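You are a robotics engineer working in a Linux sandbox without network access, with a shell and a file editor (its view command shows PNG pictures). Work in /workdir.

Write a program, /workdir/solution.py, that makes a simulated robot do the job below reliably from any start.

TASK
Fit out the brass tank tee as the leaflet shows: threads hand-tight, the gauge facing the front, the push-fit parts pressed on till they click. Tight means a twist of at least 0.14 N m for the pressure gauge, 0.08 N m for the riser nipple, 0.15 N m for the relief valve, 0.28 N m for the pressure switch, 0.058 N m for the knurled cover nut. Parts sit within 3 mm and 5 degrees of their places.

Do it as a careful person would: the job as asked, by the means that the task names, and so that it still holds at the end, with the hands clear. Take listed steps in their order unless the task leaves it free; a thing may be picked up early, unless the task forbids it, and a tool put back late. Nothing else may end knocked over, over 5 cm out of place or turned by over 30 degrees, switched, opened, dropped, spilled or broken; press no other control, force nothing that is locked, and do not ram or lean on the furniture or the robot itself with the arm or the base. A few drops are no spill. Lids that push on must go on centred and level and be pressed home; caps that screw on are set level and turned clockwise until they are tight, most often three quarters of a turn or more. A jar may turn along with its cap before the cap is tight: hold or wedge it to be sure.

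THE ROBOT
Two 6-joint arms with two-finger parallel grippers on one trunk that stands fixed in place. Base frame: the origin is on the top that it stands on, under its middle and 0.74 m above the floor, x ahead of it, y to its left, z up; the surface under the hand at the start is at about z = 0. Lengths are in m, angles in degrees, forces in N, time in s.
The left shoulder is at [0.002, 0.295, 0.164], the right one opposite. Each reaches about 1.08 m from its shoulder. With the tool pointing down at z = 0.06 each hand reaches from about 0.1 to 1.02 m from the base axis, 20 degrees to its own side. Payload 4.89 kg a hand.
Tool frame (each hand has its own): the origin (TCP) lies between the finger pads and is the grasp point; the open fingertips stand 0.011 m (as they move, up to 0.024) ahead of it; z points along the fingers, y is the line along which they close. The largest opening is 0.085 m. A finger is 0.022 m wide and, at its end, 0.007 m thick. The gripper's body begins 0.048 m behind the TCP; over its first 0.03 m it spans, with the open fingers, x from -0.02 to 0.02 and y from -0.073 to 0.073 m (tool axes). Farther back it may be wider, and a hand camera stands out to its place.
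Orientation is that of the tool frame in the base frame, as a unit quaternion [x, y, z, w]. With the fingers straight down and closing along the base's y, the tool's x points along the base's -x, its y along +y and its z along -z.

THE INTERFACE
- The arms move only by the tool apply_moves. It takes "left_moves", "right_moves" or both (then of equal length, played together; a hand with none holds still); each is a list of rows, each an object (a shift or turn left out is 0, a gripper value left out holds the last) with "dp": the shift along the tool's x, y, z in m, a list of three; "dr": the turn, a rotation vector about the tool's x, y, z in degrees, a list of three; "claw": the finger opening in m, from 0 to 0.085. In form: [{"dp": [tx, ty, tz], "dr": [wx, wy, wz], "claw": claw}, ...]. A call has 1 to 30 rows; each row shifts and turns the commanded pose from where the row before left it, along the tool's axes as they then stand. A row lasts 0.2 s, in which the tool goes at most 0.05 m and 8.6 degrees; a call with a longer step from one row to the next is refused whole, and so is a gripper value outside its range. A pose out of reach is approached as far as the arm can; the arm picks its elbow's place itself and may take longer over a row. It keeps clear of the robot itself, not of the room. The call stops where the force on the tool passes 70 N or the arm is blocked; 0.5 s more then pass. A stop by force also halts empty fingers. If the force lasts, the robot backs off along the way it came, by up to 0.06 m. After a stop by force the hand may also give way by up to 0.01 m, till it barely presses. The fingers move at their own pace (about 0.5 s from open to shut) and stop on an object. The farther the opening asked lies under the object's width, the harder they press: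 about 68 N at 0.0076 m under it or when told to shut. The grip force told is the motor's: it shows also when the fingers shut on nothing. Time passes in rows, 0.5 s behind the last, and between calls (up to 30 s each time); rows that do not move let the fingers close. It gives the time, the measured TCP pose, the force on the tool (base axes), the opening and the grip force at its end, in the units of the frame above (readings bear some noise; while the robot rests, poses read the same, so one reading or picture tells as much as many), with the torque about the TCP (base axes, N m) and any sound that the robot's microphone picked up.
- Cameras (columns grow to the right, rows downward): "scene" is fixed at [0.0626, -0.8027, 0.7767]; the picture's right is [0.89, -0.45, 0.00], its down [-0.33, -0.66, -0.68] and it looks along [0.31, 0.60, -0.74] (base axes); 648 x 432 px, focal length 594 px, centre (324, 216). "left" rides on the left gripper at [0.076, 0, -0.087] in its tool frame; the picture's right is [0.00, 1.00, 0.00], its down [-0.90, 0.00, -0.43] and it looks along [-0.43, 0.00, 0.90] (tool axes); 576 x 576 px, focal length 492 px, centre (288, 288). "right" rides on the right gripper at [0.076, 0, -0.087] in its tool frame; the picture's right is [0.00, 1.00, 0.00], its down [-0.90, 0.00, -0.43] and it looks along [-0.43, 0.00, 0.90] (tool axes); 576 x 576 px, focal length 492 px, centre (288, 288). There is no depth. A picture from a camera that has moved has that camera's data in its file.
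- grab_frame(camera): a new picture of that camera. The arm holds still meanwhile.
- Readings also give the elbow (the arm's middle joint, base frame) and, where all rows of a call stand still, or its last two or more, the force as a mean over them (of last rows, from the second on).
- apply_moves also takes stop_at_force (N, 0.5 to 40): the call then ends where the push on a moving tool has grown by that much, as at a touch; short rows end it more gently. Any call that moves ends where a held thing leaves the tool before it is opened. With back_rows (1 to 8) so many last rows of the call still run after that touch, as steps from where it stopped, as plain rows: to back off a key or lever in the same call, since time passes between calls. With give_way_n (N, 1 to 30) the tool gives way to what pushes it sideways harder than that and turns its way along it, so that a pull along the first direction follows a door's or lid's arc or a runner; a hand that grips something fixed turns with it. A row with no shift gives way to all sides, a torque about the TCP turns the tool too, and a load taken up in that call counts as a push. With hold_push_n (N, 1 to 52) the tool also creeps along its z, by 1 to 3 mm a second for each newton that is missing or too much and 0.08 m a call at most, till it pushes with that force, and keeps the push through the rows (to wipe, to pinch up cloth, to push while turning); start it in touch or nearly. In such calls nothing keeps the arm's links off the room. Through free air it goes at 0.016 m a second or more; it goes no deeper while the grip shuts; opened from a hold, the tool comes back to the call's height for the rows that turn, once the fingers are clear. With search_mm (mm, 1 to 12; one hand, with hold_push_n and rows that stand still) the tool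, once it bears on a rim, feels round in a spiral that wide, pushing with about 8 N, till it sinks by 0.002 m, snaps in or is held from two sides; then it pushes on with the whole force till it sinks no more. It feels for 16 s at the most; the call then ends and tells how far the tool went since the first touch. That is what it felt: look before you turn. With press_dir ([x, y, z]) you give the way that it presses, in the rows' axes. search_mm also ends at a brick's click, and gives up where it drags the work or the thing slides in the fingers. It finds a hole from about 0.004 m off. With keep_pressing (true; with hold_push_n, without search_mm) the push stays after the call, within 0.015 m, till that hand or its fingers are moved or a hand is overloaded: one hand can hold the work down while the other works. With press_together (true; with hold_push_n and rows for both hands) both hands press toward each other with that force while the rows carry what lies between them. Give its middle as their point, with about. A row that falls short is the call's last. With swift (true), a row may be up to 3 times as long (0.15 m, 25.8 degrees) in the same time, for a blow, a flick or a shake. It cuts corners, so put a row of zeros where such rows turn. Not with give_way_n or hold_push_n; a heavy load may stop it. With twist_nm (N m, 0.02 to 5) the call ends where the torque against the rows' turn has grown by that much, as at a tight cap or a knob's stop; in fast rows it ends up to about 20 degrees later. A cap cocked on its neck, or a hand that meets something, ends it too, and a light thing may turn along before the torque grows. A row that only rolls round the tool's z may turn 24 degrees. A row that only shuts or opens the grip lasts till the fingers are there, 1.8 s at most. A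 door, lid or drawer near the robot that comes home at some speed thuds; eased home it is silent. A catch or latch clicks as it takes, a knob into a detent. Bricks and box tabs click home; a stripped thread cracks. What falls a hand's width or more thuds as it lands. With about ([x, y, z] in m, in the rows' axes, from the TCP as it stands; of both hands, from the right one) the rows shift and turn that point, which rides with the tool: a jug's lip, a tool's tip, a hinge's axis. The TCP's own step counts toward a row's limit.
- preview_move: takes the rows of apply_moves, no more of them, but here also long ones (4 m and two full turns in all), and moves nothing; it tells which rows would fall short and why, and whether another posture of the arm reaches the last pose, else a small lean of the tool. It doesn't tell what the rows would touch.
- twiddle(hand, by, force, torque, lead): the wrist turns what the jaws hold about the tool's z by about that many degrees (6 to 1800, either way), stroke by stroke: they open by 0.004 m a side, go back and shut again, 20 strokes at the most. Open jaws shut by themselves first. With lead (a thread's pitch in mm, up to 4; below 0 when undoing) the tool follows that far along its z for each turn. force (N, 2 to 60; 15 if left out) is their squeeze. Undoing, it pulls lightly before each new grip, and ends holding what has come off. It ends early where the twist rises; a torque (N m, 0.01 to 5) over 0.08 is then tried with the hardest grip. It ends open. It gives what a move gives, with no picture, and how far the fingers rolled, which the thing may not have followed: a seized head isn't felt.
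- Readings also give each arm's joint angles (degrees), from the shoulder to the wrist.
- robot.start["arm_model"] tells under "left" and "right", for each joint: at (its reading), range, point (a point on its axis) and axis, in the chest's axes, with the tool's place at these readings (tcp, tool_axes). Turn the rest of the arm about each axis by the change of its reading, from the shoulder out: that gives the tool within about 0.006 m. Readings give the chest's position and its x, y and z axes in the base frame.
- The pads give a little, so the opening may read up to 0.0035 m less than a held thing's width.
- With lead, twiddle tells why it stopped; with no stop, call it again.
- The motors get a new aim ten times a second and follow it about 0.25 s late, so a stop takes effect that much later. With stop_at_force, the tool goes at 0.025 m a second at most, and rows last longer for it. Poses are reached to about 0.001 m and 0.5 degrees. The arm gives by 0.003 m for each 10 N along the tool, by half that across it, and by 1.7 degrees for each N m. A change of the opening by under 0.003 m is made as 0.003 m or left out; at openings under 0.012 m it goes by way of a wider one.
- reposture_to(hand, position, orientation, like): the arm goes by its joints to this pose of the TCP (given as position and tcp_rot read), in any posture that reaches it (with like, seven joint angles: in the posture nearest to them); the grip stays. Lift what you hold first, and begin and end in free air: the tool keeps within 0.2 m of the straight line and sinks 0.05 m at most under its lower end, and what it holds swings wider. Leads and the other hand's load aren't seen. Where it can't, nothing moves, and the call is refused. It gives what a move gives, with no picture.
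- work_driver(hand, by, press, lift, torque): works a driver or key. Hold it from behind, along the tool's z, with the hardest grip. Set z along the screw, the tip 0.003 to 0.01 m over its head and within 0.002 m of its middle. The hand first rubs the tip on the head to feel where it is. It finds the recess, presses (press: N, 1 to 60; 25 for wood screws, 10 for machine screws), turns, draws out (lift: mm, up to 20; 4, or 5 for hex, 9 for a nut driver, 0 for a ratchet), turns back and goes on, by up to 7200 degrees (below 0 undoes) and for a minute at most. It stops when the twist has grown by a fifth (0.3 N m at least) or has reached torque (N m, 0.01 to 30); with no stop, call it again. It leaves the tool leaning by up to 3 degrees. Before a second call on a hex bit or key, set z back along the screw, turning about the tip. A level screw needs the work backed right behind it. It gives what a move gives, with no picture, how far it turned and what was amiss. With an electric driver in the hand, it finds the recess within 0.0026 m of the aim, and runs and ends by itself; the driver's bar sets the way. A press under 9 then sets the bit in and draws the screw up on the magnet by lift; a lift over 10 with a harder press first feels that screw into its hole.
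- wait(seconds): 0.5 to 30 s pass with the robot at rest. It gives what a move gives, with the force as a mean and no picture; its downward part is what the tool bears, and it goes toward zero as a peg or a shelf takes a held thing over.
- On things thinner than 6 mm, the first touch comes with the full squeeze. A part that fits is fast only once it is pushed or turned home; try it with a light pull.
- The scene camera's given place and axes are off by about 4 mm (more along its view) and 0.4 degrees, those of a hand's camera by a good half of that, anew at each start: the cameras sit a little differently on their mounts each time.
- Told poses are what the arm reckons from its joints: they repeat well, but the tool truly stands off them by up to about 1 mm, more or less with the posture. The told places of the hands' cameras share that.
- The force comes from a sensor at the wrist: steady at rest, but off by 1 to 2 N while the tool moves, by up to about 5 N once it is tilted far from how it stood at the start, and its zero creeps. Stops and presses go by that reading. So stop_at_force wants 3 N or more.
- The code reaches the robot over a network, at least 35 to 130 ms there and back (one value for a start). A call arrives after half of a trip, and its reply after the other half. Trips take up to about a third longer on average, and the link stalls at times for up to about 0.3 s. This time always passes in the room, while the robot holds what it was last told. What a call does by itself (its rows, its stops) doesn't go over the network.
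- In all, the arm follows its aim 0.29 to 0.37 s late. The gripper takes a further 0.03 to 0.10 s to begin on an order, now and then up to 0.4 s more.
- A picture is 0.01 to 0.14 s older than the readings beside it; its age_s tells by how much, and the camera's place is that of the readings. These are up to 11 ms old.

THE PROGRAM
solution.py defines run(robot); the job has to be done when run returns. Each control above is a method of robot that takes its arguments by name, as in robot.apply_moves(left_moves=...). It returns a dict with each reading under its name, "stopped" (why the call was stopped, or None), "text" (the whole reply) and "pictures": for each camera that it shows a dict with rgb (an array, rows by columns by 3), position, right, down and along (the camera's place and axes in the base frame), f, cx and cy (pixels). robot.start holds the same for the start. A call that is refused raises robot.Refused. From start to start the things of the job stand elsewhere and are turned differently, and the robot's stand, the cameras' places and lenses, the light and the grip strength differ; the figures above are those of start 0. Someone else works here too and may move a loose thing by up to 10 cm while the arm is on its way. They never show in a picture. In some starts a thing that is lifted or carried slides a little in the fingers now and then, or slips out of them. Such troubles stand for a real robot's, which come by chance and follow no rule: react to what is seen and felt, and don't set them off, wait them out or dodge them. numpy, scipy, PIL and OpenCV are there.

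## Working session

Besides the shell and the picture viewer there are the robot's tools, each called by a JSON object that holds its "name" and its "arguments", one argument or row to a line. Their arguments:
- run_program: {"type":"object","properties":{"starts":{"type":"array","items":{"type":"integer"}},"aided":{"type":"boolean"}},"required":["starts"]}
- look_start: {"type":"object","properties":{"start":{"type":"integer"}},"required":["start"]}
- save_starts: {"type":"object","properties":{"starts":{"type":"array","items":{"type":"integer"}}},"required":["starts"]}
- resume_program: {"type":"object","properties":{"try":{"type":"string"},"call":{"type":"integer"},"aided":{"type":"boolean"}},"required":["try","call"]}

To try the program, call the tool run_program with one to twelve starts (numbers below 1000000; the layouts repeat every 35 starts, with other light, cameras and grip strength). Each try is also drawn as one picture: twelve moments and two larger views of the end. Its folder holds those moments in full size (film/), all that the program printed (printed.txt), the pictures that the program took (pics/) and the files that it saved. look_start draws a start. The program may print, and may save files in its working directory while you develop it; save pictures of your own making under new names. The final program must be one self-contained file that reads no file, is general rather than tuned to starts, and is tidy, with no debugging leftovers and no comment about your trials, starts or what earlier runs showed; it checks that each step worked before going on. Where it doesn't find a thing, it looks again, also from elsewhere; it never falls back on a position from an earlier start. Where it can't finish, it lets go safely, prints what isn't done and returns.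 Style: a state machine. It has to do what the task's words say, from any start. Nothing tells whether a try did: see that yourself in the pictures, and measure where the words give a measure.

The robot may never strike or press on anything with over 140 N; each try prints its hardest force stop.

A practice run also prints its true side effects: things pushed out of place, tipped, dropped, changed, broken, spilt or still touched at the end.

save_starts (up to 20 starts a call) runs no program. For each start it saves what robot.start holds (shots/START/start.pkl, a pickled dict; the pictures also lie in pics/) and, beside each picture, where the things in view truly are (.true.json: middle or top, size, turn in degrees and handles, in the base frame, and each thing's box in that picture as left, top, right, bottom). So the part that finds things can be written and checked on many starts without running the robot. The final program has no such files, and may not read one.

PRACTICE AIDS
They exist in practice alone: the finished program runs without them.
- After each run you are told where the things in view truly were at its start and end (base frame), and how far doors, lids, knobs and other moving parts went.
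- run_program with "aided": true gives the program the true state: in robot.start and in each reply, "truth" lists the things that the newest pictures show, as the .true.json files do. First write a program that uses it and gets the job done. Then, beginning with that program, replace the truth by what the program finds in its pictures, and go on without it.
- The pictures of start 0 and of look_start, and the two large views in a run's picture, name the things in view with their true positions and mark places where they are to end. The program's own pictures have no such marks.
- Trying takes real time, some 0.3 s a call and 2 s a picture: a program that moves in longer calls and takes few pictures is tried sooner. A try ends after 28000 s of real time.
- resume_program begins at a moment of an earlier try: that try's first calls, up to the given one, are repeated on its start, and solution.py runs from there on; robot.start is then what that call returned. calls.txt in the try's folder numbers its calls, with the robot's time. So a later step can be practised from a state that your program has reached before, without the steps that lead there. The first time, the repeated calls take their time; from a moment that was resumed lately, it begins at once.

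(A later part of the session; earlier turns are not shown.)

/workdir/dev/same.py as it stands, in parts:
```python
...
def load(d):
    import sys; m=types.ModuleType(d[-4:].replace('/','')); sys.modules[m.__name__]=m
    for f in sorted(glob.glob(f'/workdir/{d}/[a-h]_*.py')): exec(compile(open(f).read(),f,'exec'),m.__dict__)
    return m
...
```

View /workdir/viz/ends060.png

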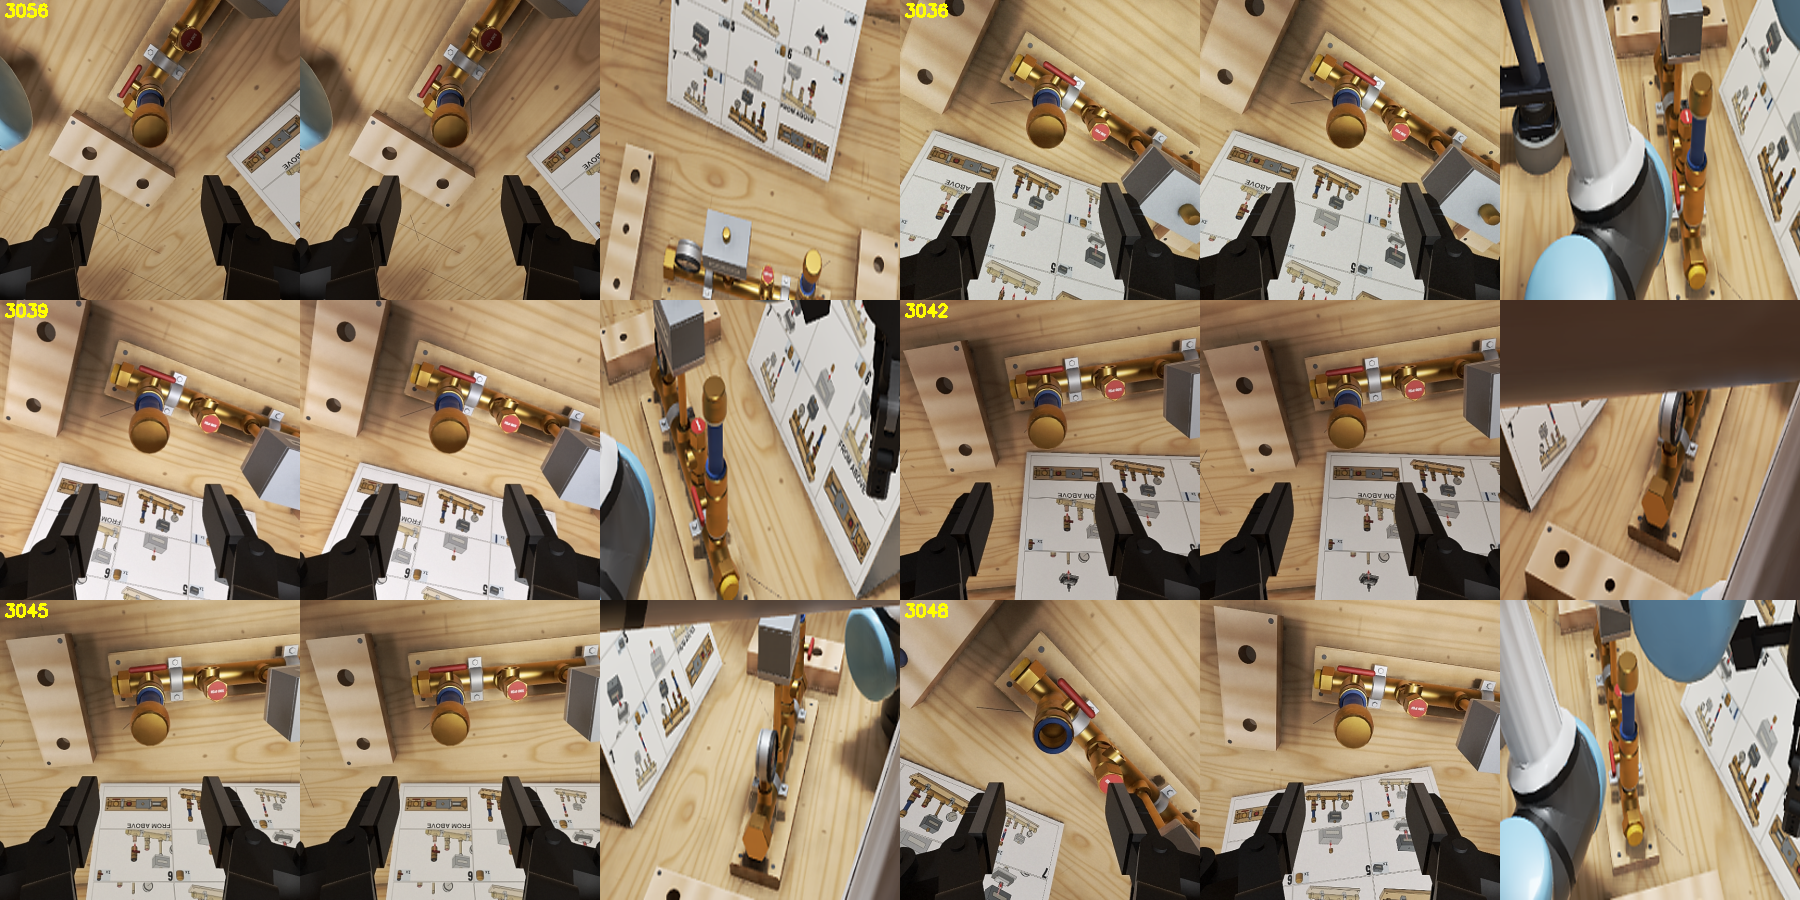

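{"name": "run_program", "arguments": {
  "starts": [3051,3054,3057,3060,3063,3066]
}}

```text
start 3051: the program ran to its end; ended at 1244 s after 502 calls; force stops 0; side effects: none; picture: runs/061_start3051/film.png
truly, at the start (base frame, m): switch cover middle [0.207, -0.638, 0.026], turned -171.0 degrees; pressure gauge middle [0.266, 0.09, 0.067], turned -90.0 degrees; relief valve middle [0.423, 0.09, 0.067], turned -90.0 degrees; riser nipple middle [0.346, 0.09, 0.057], turned -90.0 degrees; push-fit ball valve middle [0.166, 0.06, 0.019], turned -55.0 degrees; blue pipe stub middle [0.411, -0.49, 0.061], turned -90.0 degrees; push-fit end cap middle [0.343, 0.226, 0.016], turned 112.0 degrees; leaflet middle [0.563, -0.196, 0.133], turned -110.0 degrees
truly, at the end (base frame, m): switch cover middle [0.316, -0.159, 0.218], turned 90.0 degrees; pressure gauge middle [0.317, -0.075, 0.11], turned -90.0 degrees; relief valve middle [0.313, -0.245, 0.109], turned -90.0 degrees; push-fit ball valve middle [0.308, -0.325, 0.124], turned -91.0 degrees; blue pipe stub middle [0.316, -0.325, 0.195], turned -46.0 degrees; push-fit end cap middle [0.316, -0.325, 0.241], turned 59.0 degrees; leaflet middle [0.563, -0.196, 0.133], turned -110.0 degrees
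All parts are fitted.

start 3054: the program ran to its end; ended at 1265 s after 517 calls; force stops 0; side effects: none; picture: runs/061_start3054/film.png
truly, at the start (base frame, m): switch cover middle [0.489, -0.53, 0.026], turned -117.0 degrees; pressure gauge middle [0.266, 0.19, 0.067], turned -90.0 degrees; relief valve middle [0.423, 0.19, 0.067], turned -90.0 degrees; riser nipple middle [0.346, 0.19, 0.057], turned -90.0 degrees; pressure switch middle [0.296, -0.39, 0.064], turned -90.0 degrees; push-fit ball valve middle [0.394, 0.105, 0.019], turned -162.0 degrees; blue pipe stub middle [0.411, -0.39, 0.061], turned -90.0 degrees; push-fit end cap middle [0.093, 0.015, 0.016], turned 22.0 degrees; leaflet middle [0.572, -0.094, 0.133], turned -94.0 degrees
truly, at the end (base frame, m): switch cover middle [0.316, -0.061, 0.218], turned 91.0 degrees; relief valve middle [0.313, -0.145, 0.109], turned -90.0 degrees; push-fit ball valve middle [0.308, -0.225, 0.124], turned -91.0 degrees; blue pipe stub middle [0.316, -0.225, 0.195], turned -43.0 degrees; push-fit end cap middle [0.316, -0.225, 0.241], turned 75.0 degrees
All parts are fitted.

start 3057: the program ran to its end; ended at 1460 s after 594 calls; force stops 0; side effects: none; picture: runs/061_start3057/film.png
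truly, at the start (base frame, m): switch cover middle [0.544, -0.428, 0.026], turned -162.0 degrees; pressure gauge middle [0.267, 0.19, 0.067], turned -90.0 degrees; relief valve middle [0.423, 0.19, 0.067], turned -90.0 degrees; riser nipple middle [0.346, 0.19, 0.057], turned -90.0 degrees; pressure switch middle [0.296, -0.39, 0.064], turned -90.0 degrees; knurled cover nut middle [0.477, -0.299, 0.008], turned 82.0 degrees; push-fit ball valve middle [0.008, 0.176, 0.019], turned 175.0 degrees; blue pipe stub middle [0.411, -0.39, 0.061], turned -90.0 degrees; push-fit end cap middle [0.194, 0.114, 0.016], turned 170.0 degrees; leaflet middle [0.645, -0.115, 0.133], turned -77.0 degrees
truly, at the end (base frame, m): switch cover middle [0.316, -0.061, 0.218], turned -88.0 degrees; pressure gauge middle [0.317, 0.025, 0.11], turned -90.0 degrees; relief valve middle [0.313, -0.145, 0.109], turned -90.0 degrees; riser nipple middle [0.316, -0.06, 0.122], turned -135.0 degrees; pressure switch middle [0.316, -0.06, 0.208], turned 91.0 degrees; knurled cover nut middle [0.316, -0.06, 0.252], turned 134.0 degrees; push-fit ball valve middle [0.308, -0.225, 0.124], turned -88.0 degrees; blue pipe stub middle [0.316, -0.225, 0.195], turned -43.0 degrees; push-fit end cap middle [0.316, -0.225, 0.241], turned -152.0 degrees
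ball valve: the valve slipped out of the fingers
All parts are fitted.

start 3060: the program ran to its end; ended at 1201 s after 486 calls; force stops 0; side effects: none; picture: runs/061_start3060/film.png
truly, at the start (base frame, m): switch cover middle [0.523, -0.41, 0.026], turned -126.0 degrees; pressure gauge middle [0.267, 0.24, 0.067], turned -90.0 degrees; relief valve middle [0.423, 0.24, 0.067], turned -90.0 degrees; riser nipple middle [0.346, 0.24, 0.057], turned -90.0 degrees; pressure switch middle [0.296, -0.34, 0.064], turned -90.0 degrees; knurled cover nut middle [0.444, -0.509, 0.008], turned -23.0 degrees; push-fit ball valve middle [0.366, 0.381, 0.019], turned 170.0 degrees; blue pipe stub middle [0.411, -0.34, 0.061], turned -90.0 degrees; push-fit end cap middle [0.21, 0.145, 0.016], turned 46.0 degrees; leaflet middle [0.631, -0.121, 0.133], turned -92.0 degrees
truly, at the end (base frame, m): switch cover middle [0.316, -0.011, 0.218], turned -89.0 degrees; relief valve middle [0.313, -0.095, 0.109], turned -90.0 degrees; push-fit ball valve middle [0.308, -0.175, 0.124], turned -90.0 degrees; blue pipe stub middle [0.316, -0.175, 0.195], turned -45.0 degrees; push-fit end cap middle [0.316, -0.175, 0.241], turned 10.0 degrees
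All parts are fitted.

start 3063: the program ran to its end; ended at 1299 s after 554 calls; force stops 0; side effects: none; picture: runs/061_start3063/film.png
truly, at the start (base frame, m): switch cover middle [0.381, -0.318, 0.026], turned -110.0 degrees; pressure gauge middle [0.217, 0.09, 0.067], turned -90.0 degrees; relief valve middle [0.373, 0.09, 0.067], turned -90.0 degrees; riser nipple middle [0.296, 0.09, 0.057], turned -90.0 degrees; pressure switch middle [0.246, -0.49, 0.064], turned -90.0 degrees; knurled cover nut middle [0.123, -0.548, 0.008], turned -122.0 degrees; push-fit ball valve middle [0.194, 0.288, 0.019], turned 68.0 degrees; blue pipe stub middle [0.361, -0.49, 0.061], turned -90.0 degrees; push-fit end cap middle [0.31, 0.175, 0.016], turned 57.0 degrees; leaflet middle [0.577, -0.291, 0.133], turned -87.0 degrees
truly, at the end (base frame, m): switch cover middle [0.266, -0.16, 0.218], turned -90.0 degrees; pressure gauge middle [0.267, -0.075, 0.11], turned -90.0 degrees; relief valve middle [0.263, -0.245, 0.109], turned -90.0 degrees; riser nipple middle [0.266, -0.16, 0.122], turned -134.0 degrees; pressure switch middle [0.266, -0.16, 0.208], turned 90.0 degrees; knurled cover nut middle [0.266, -0.16, 0.252], turned -30.0 degrees; push-fit ball valve middle [0.258, -0.325, 0.124], turned -90.0 degrees; blue pipe stub middle [0.266, -0.325, 0.195], turned -45.0 degrees; push-fit end cap middle [0.266, -0.325, 0.241], turned -27.0 degrees; leaflet middle [0.577, -0.291, 0.133], turned -87.0 degrees
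All parts are fitted.

start 3066: the program ran to its end; ended at 1943 s after 777 calls; force stops 0; side effects: none; picture: runs/061_start3066/film.png
truly, at the start (base frame, m): switch cover middle [0.143, -0.212, 0.026], turned 72.0 degrees; pressure gauge middle [0.267, 0.24, 0.067], turned -90.0 degrees; relief valve middle [0.423, 0.24, 0.067], turned -90.0 degrees; riser nipple middle [0.346, 0.24, 0.057], turned -90.0 degrees; pressure switch middle [0.296, -0.34, 0.064], turned -90.0 degrees; knurled cover nut middle [0.458, -0.242, 0.008], turned -111.0 degrees; push-fit ball valve middle [0.572, 0.314, 0.019], turned -37.0 degrees; blue pipe stub middle [0.411, -0.34, 0.061], turned -90.0 degrees; push-fit end cap middle [0.572, 0.201, 0.016], turned -176.0 degrees; leaflet middle [0.616, -0.097, 0.133], turned -96.0 degrees
truly, at the end (base frame, m): switch cover middle [0.317, -0.01, 0.218], turned 90.0 degrees; pressure gauge middle [0.317, 0.075, 0.11], turned -90.0 degrees; relief valve middle [0.313, -0.095, 0.109], turned -90.0 degrees; riser nipple middle [0.316, -0.01, 0.122], turned -135.0 degrees; pressure switch middle [0.316, -0.01, 0.208], turned 90.0 degrees; knurled cover nut middle [0.316, -0.01, 0.252], turned -53.0 degrees; push-fit ball valve middle [0.308, -0.175, 0.124], turned -90.0 degrees; blue pipe stub middle [0.316, -0.175, 0.195], turned -46.0 degrees; push-fit end cap middle [0.316, -0.175, 0.241], turned 152.0 degrees
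pressure gauge: the left rack was not found
ball valve: the valve is no longer where it was
All parts are fitted.
```

```bash
cd /workdir; cat > dev/hidden.py <<'E'
import sys, glob, json, numpy as np, cv2
def uv(j,pt):
    d=pt-np.array(j['position']); z=d@j['along']; return np.array([d@j['right'],d@j['down']])/max(z,1e-3)*j['f']+[j['cx'],j['cy']],z
cells=[]
for run in sys.argv[1:]:
    fs=sorted(glob.glob(f'runs/{run}/pics/*.png'), key=lambda f:int(f.split('/')[-1].split('_')[0]))
    C=[(f,json.load(open(f[:-4]+'.json'))) for f in fs if 'scene' not in f]
    last=C[-1][1]; p=np.array(last['position']); a=np.array(last['along']); cap=p+a*(0.25-p[2])/a[2]
    tee=np.array([min((.2665,.3165),key=lambda x:abs(x-cap[0])), min((-.2,-.15,-.1,-.05),key=lambda y:abs(y-.125-cap[1])),0])
    ims=[]
    for name,q,far in (('gauge',tee+[0,.125,.12],.2),('nut',tee+[0,.04,.255],.24)):
        good=[f for f,j in C if 0.05<uv(j,q)[1]<far and (np.abs(uv(j,q)[0]-[288,260])<[110,130]).all()]
        f=good[-1]; im=cv2.resize(cv2.imread(f),(300,300),interpolation=cv2.INTER_AREA); cv2.putText(im,run[-4:]+' '+name+' '+f.split('/')[-1][:-4],(4,16),0,.5,(0,255,255),1); ims.append(im)
    cells.append(np.hstack(ims))
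cells+=[cells[0]*0]*(-len(cells)%3)
cv2.imwrite('viz/hidden.png',np.vstack([np.hstack(cells[k:k+3]) for k in range(0,len(cells),3)]))
E
python3 dev/hidden.py $(cd runs; ls -d 060_* 061_*)
```

```text
(no output)
```

View /workdir/viz/hidden.png

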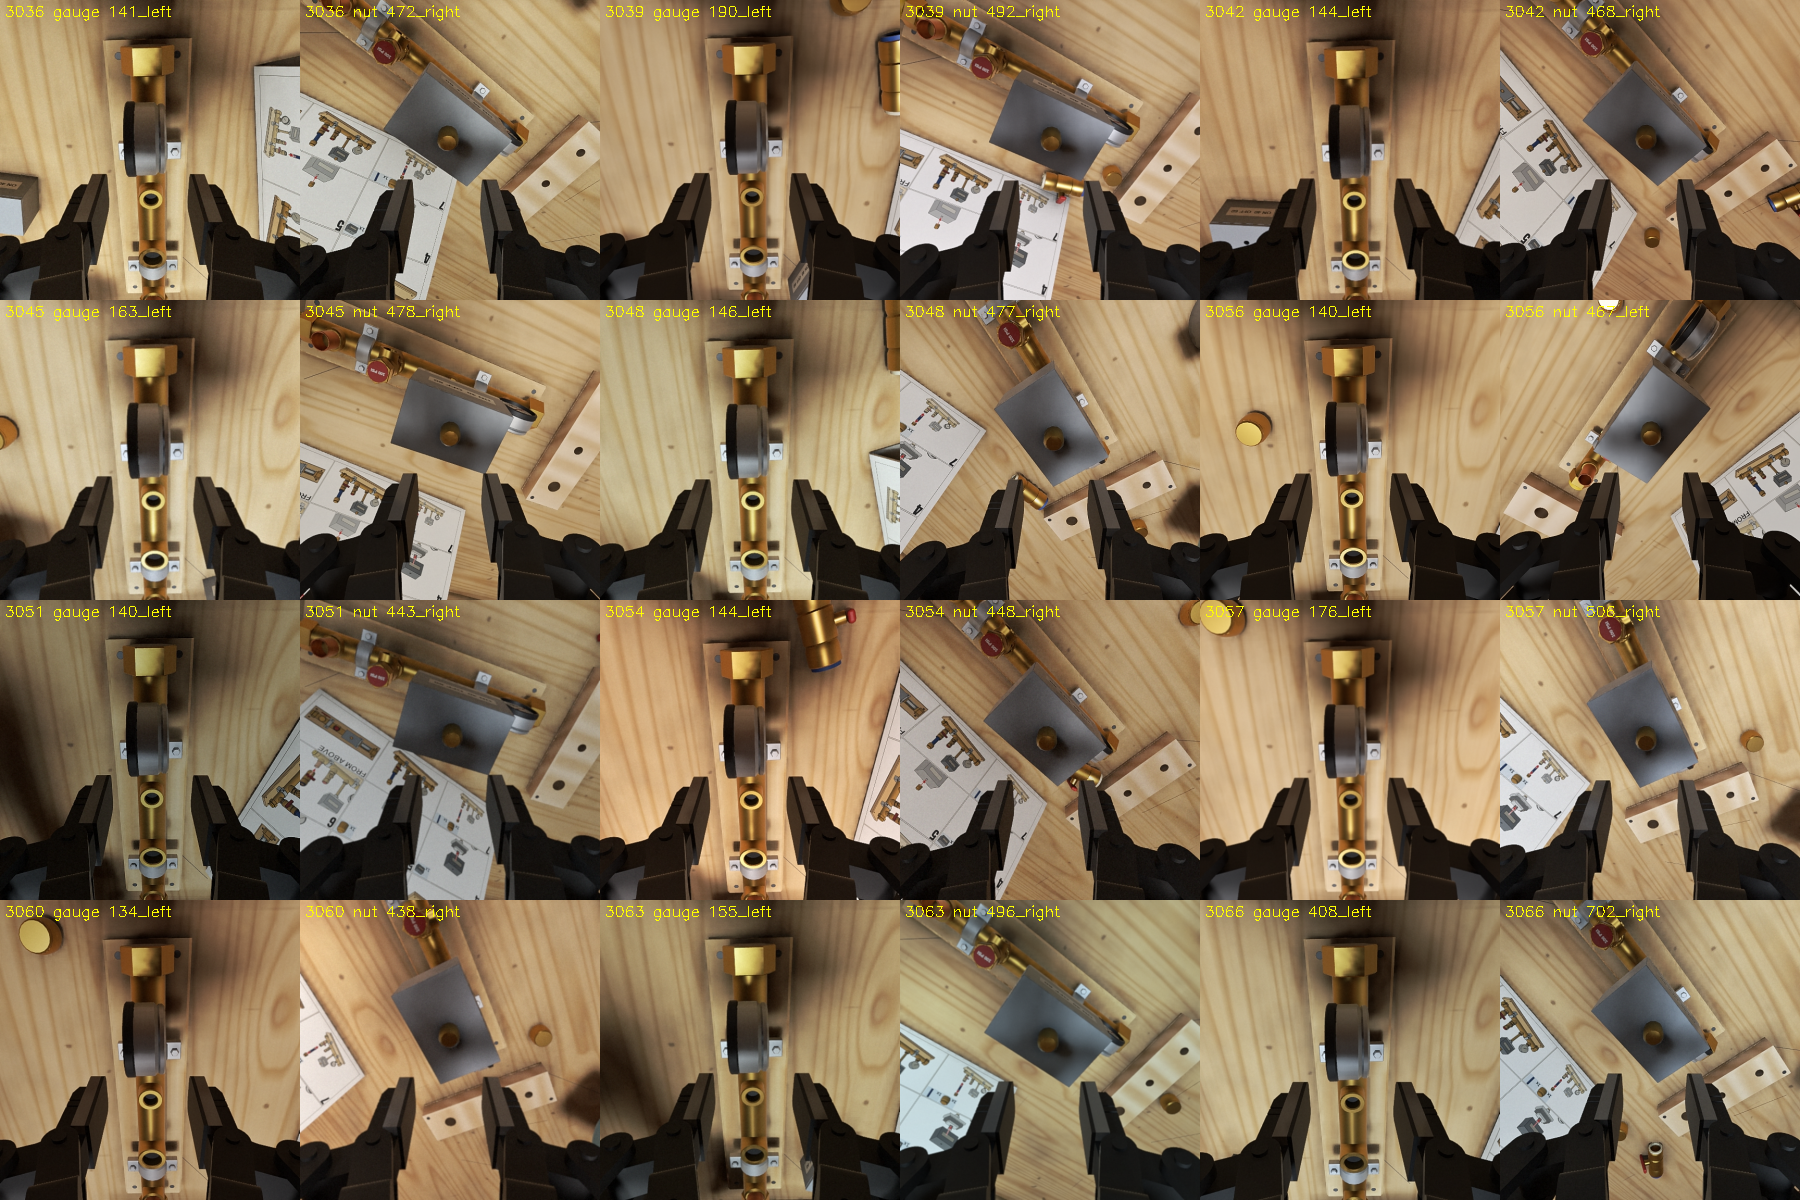

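```bash
cd /workdir; cmp solution.py runs/061_start3066/solution.py && cmp solution.py runs/060_start3056/solution.py && echo "same as tested"; python3 -m py_compile solution.py && echo compiles; grep -nE "open\(|pickle|truth|imwrite|np\.load|np\.save" solution.py | grep -v opened; grep -h -v "All parts" runs/060_*/printed.txt runs/061_*/printed.txt
```

```text
same as tested
compiles
end cap: the fingers did not get round it
switch cover: the cover is no longer where it was
ball valve: the valve slipped out of the fingers
pressure gauge: the left rack was not found
ball valve: the valve is no longer where it was
```

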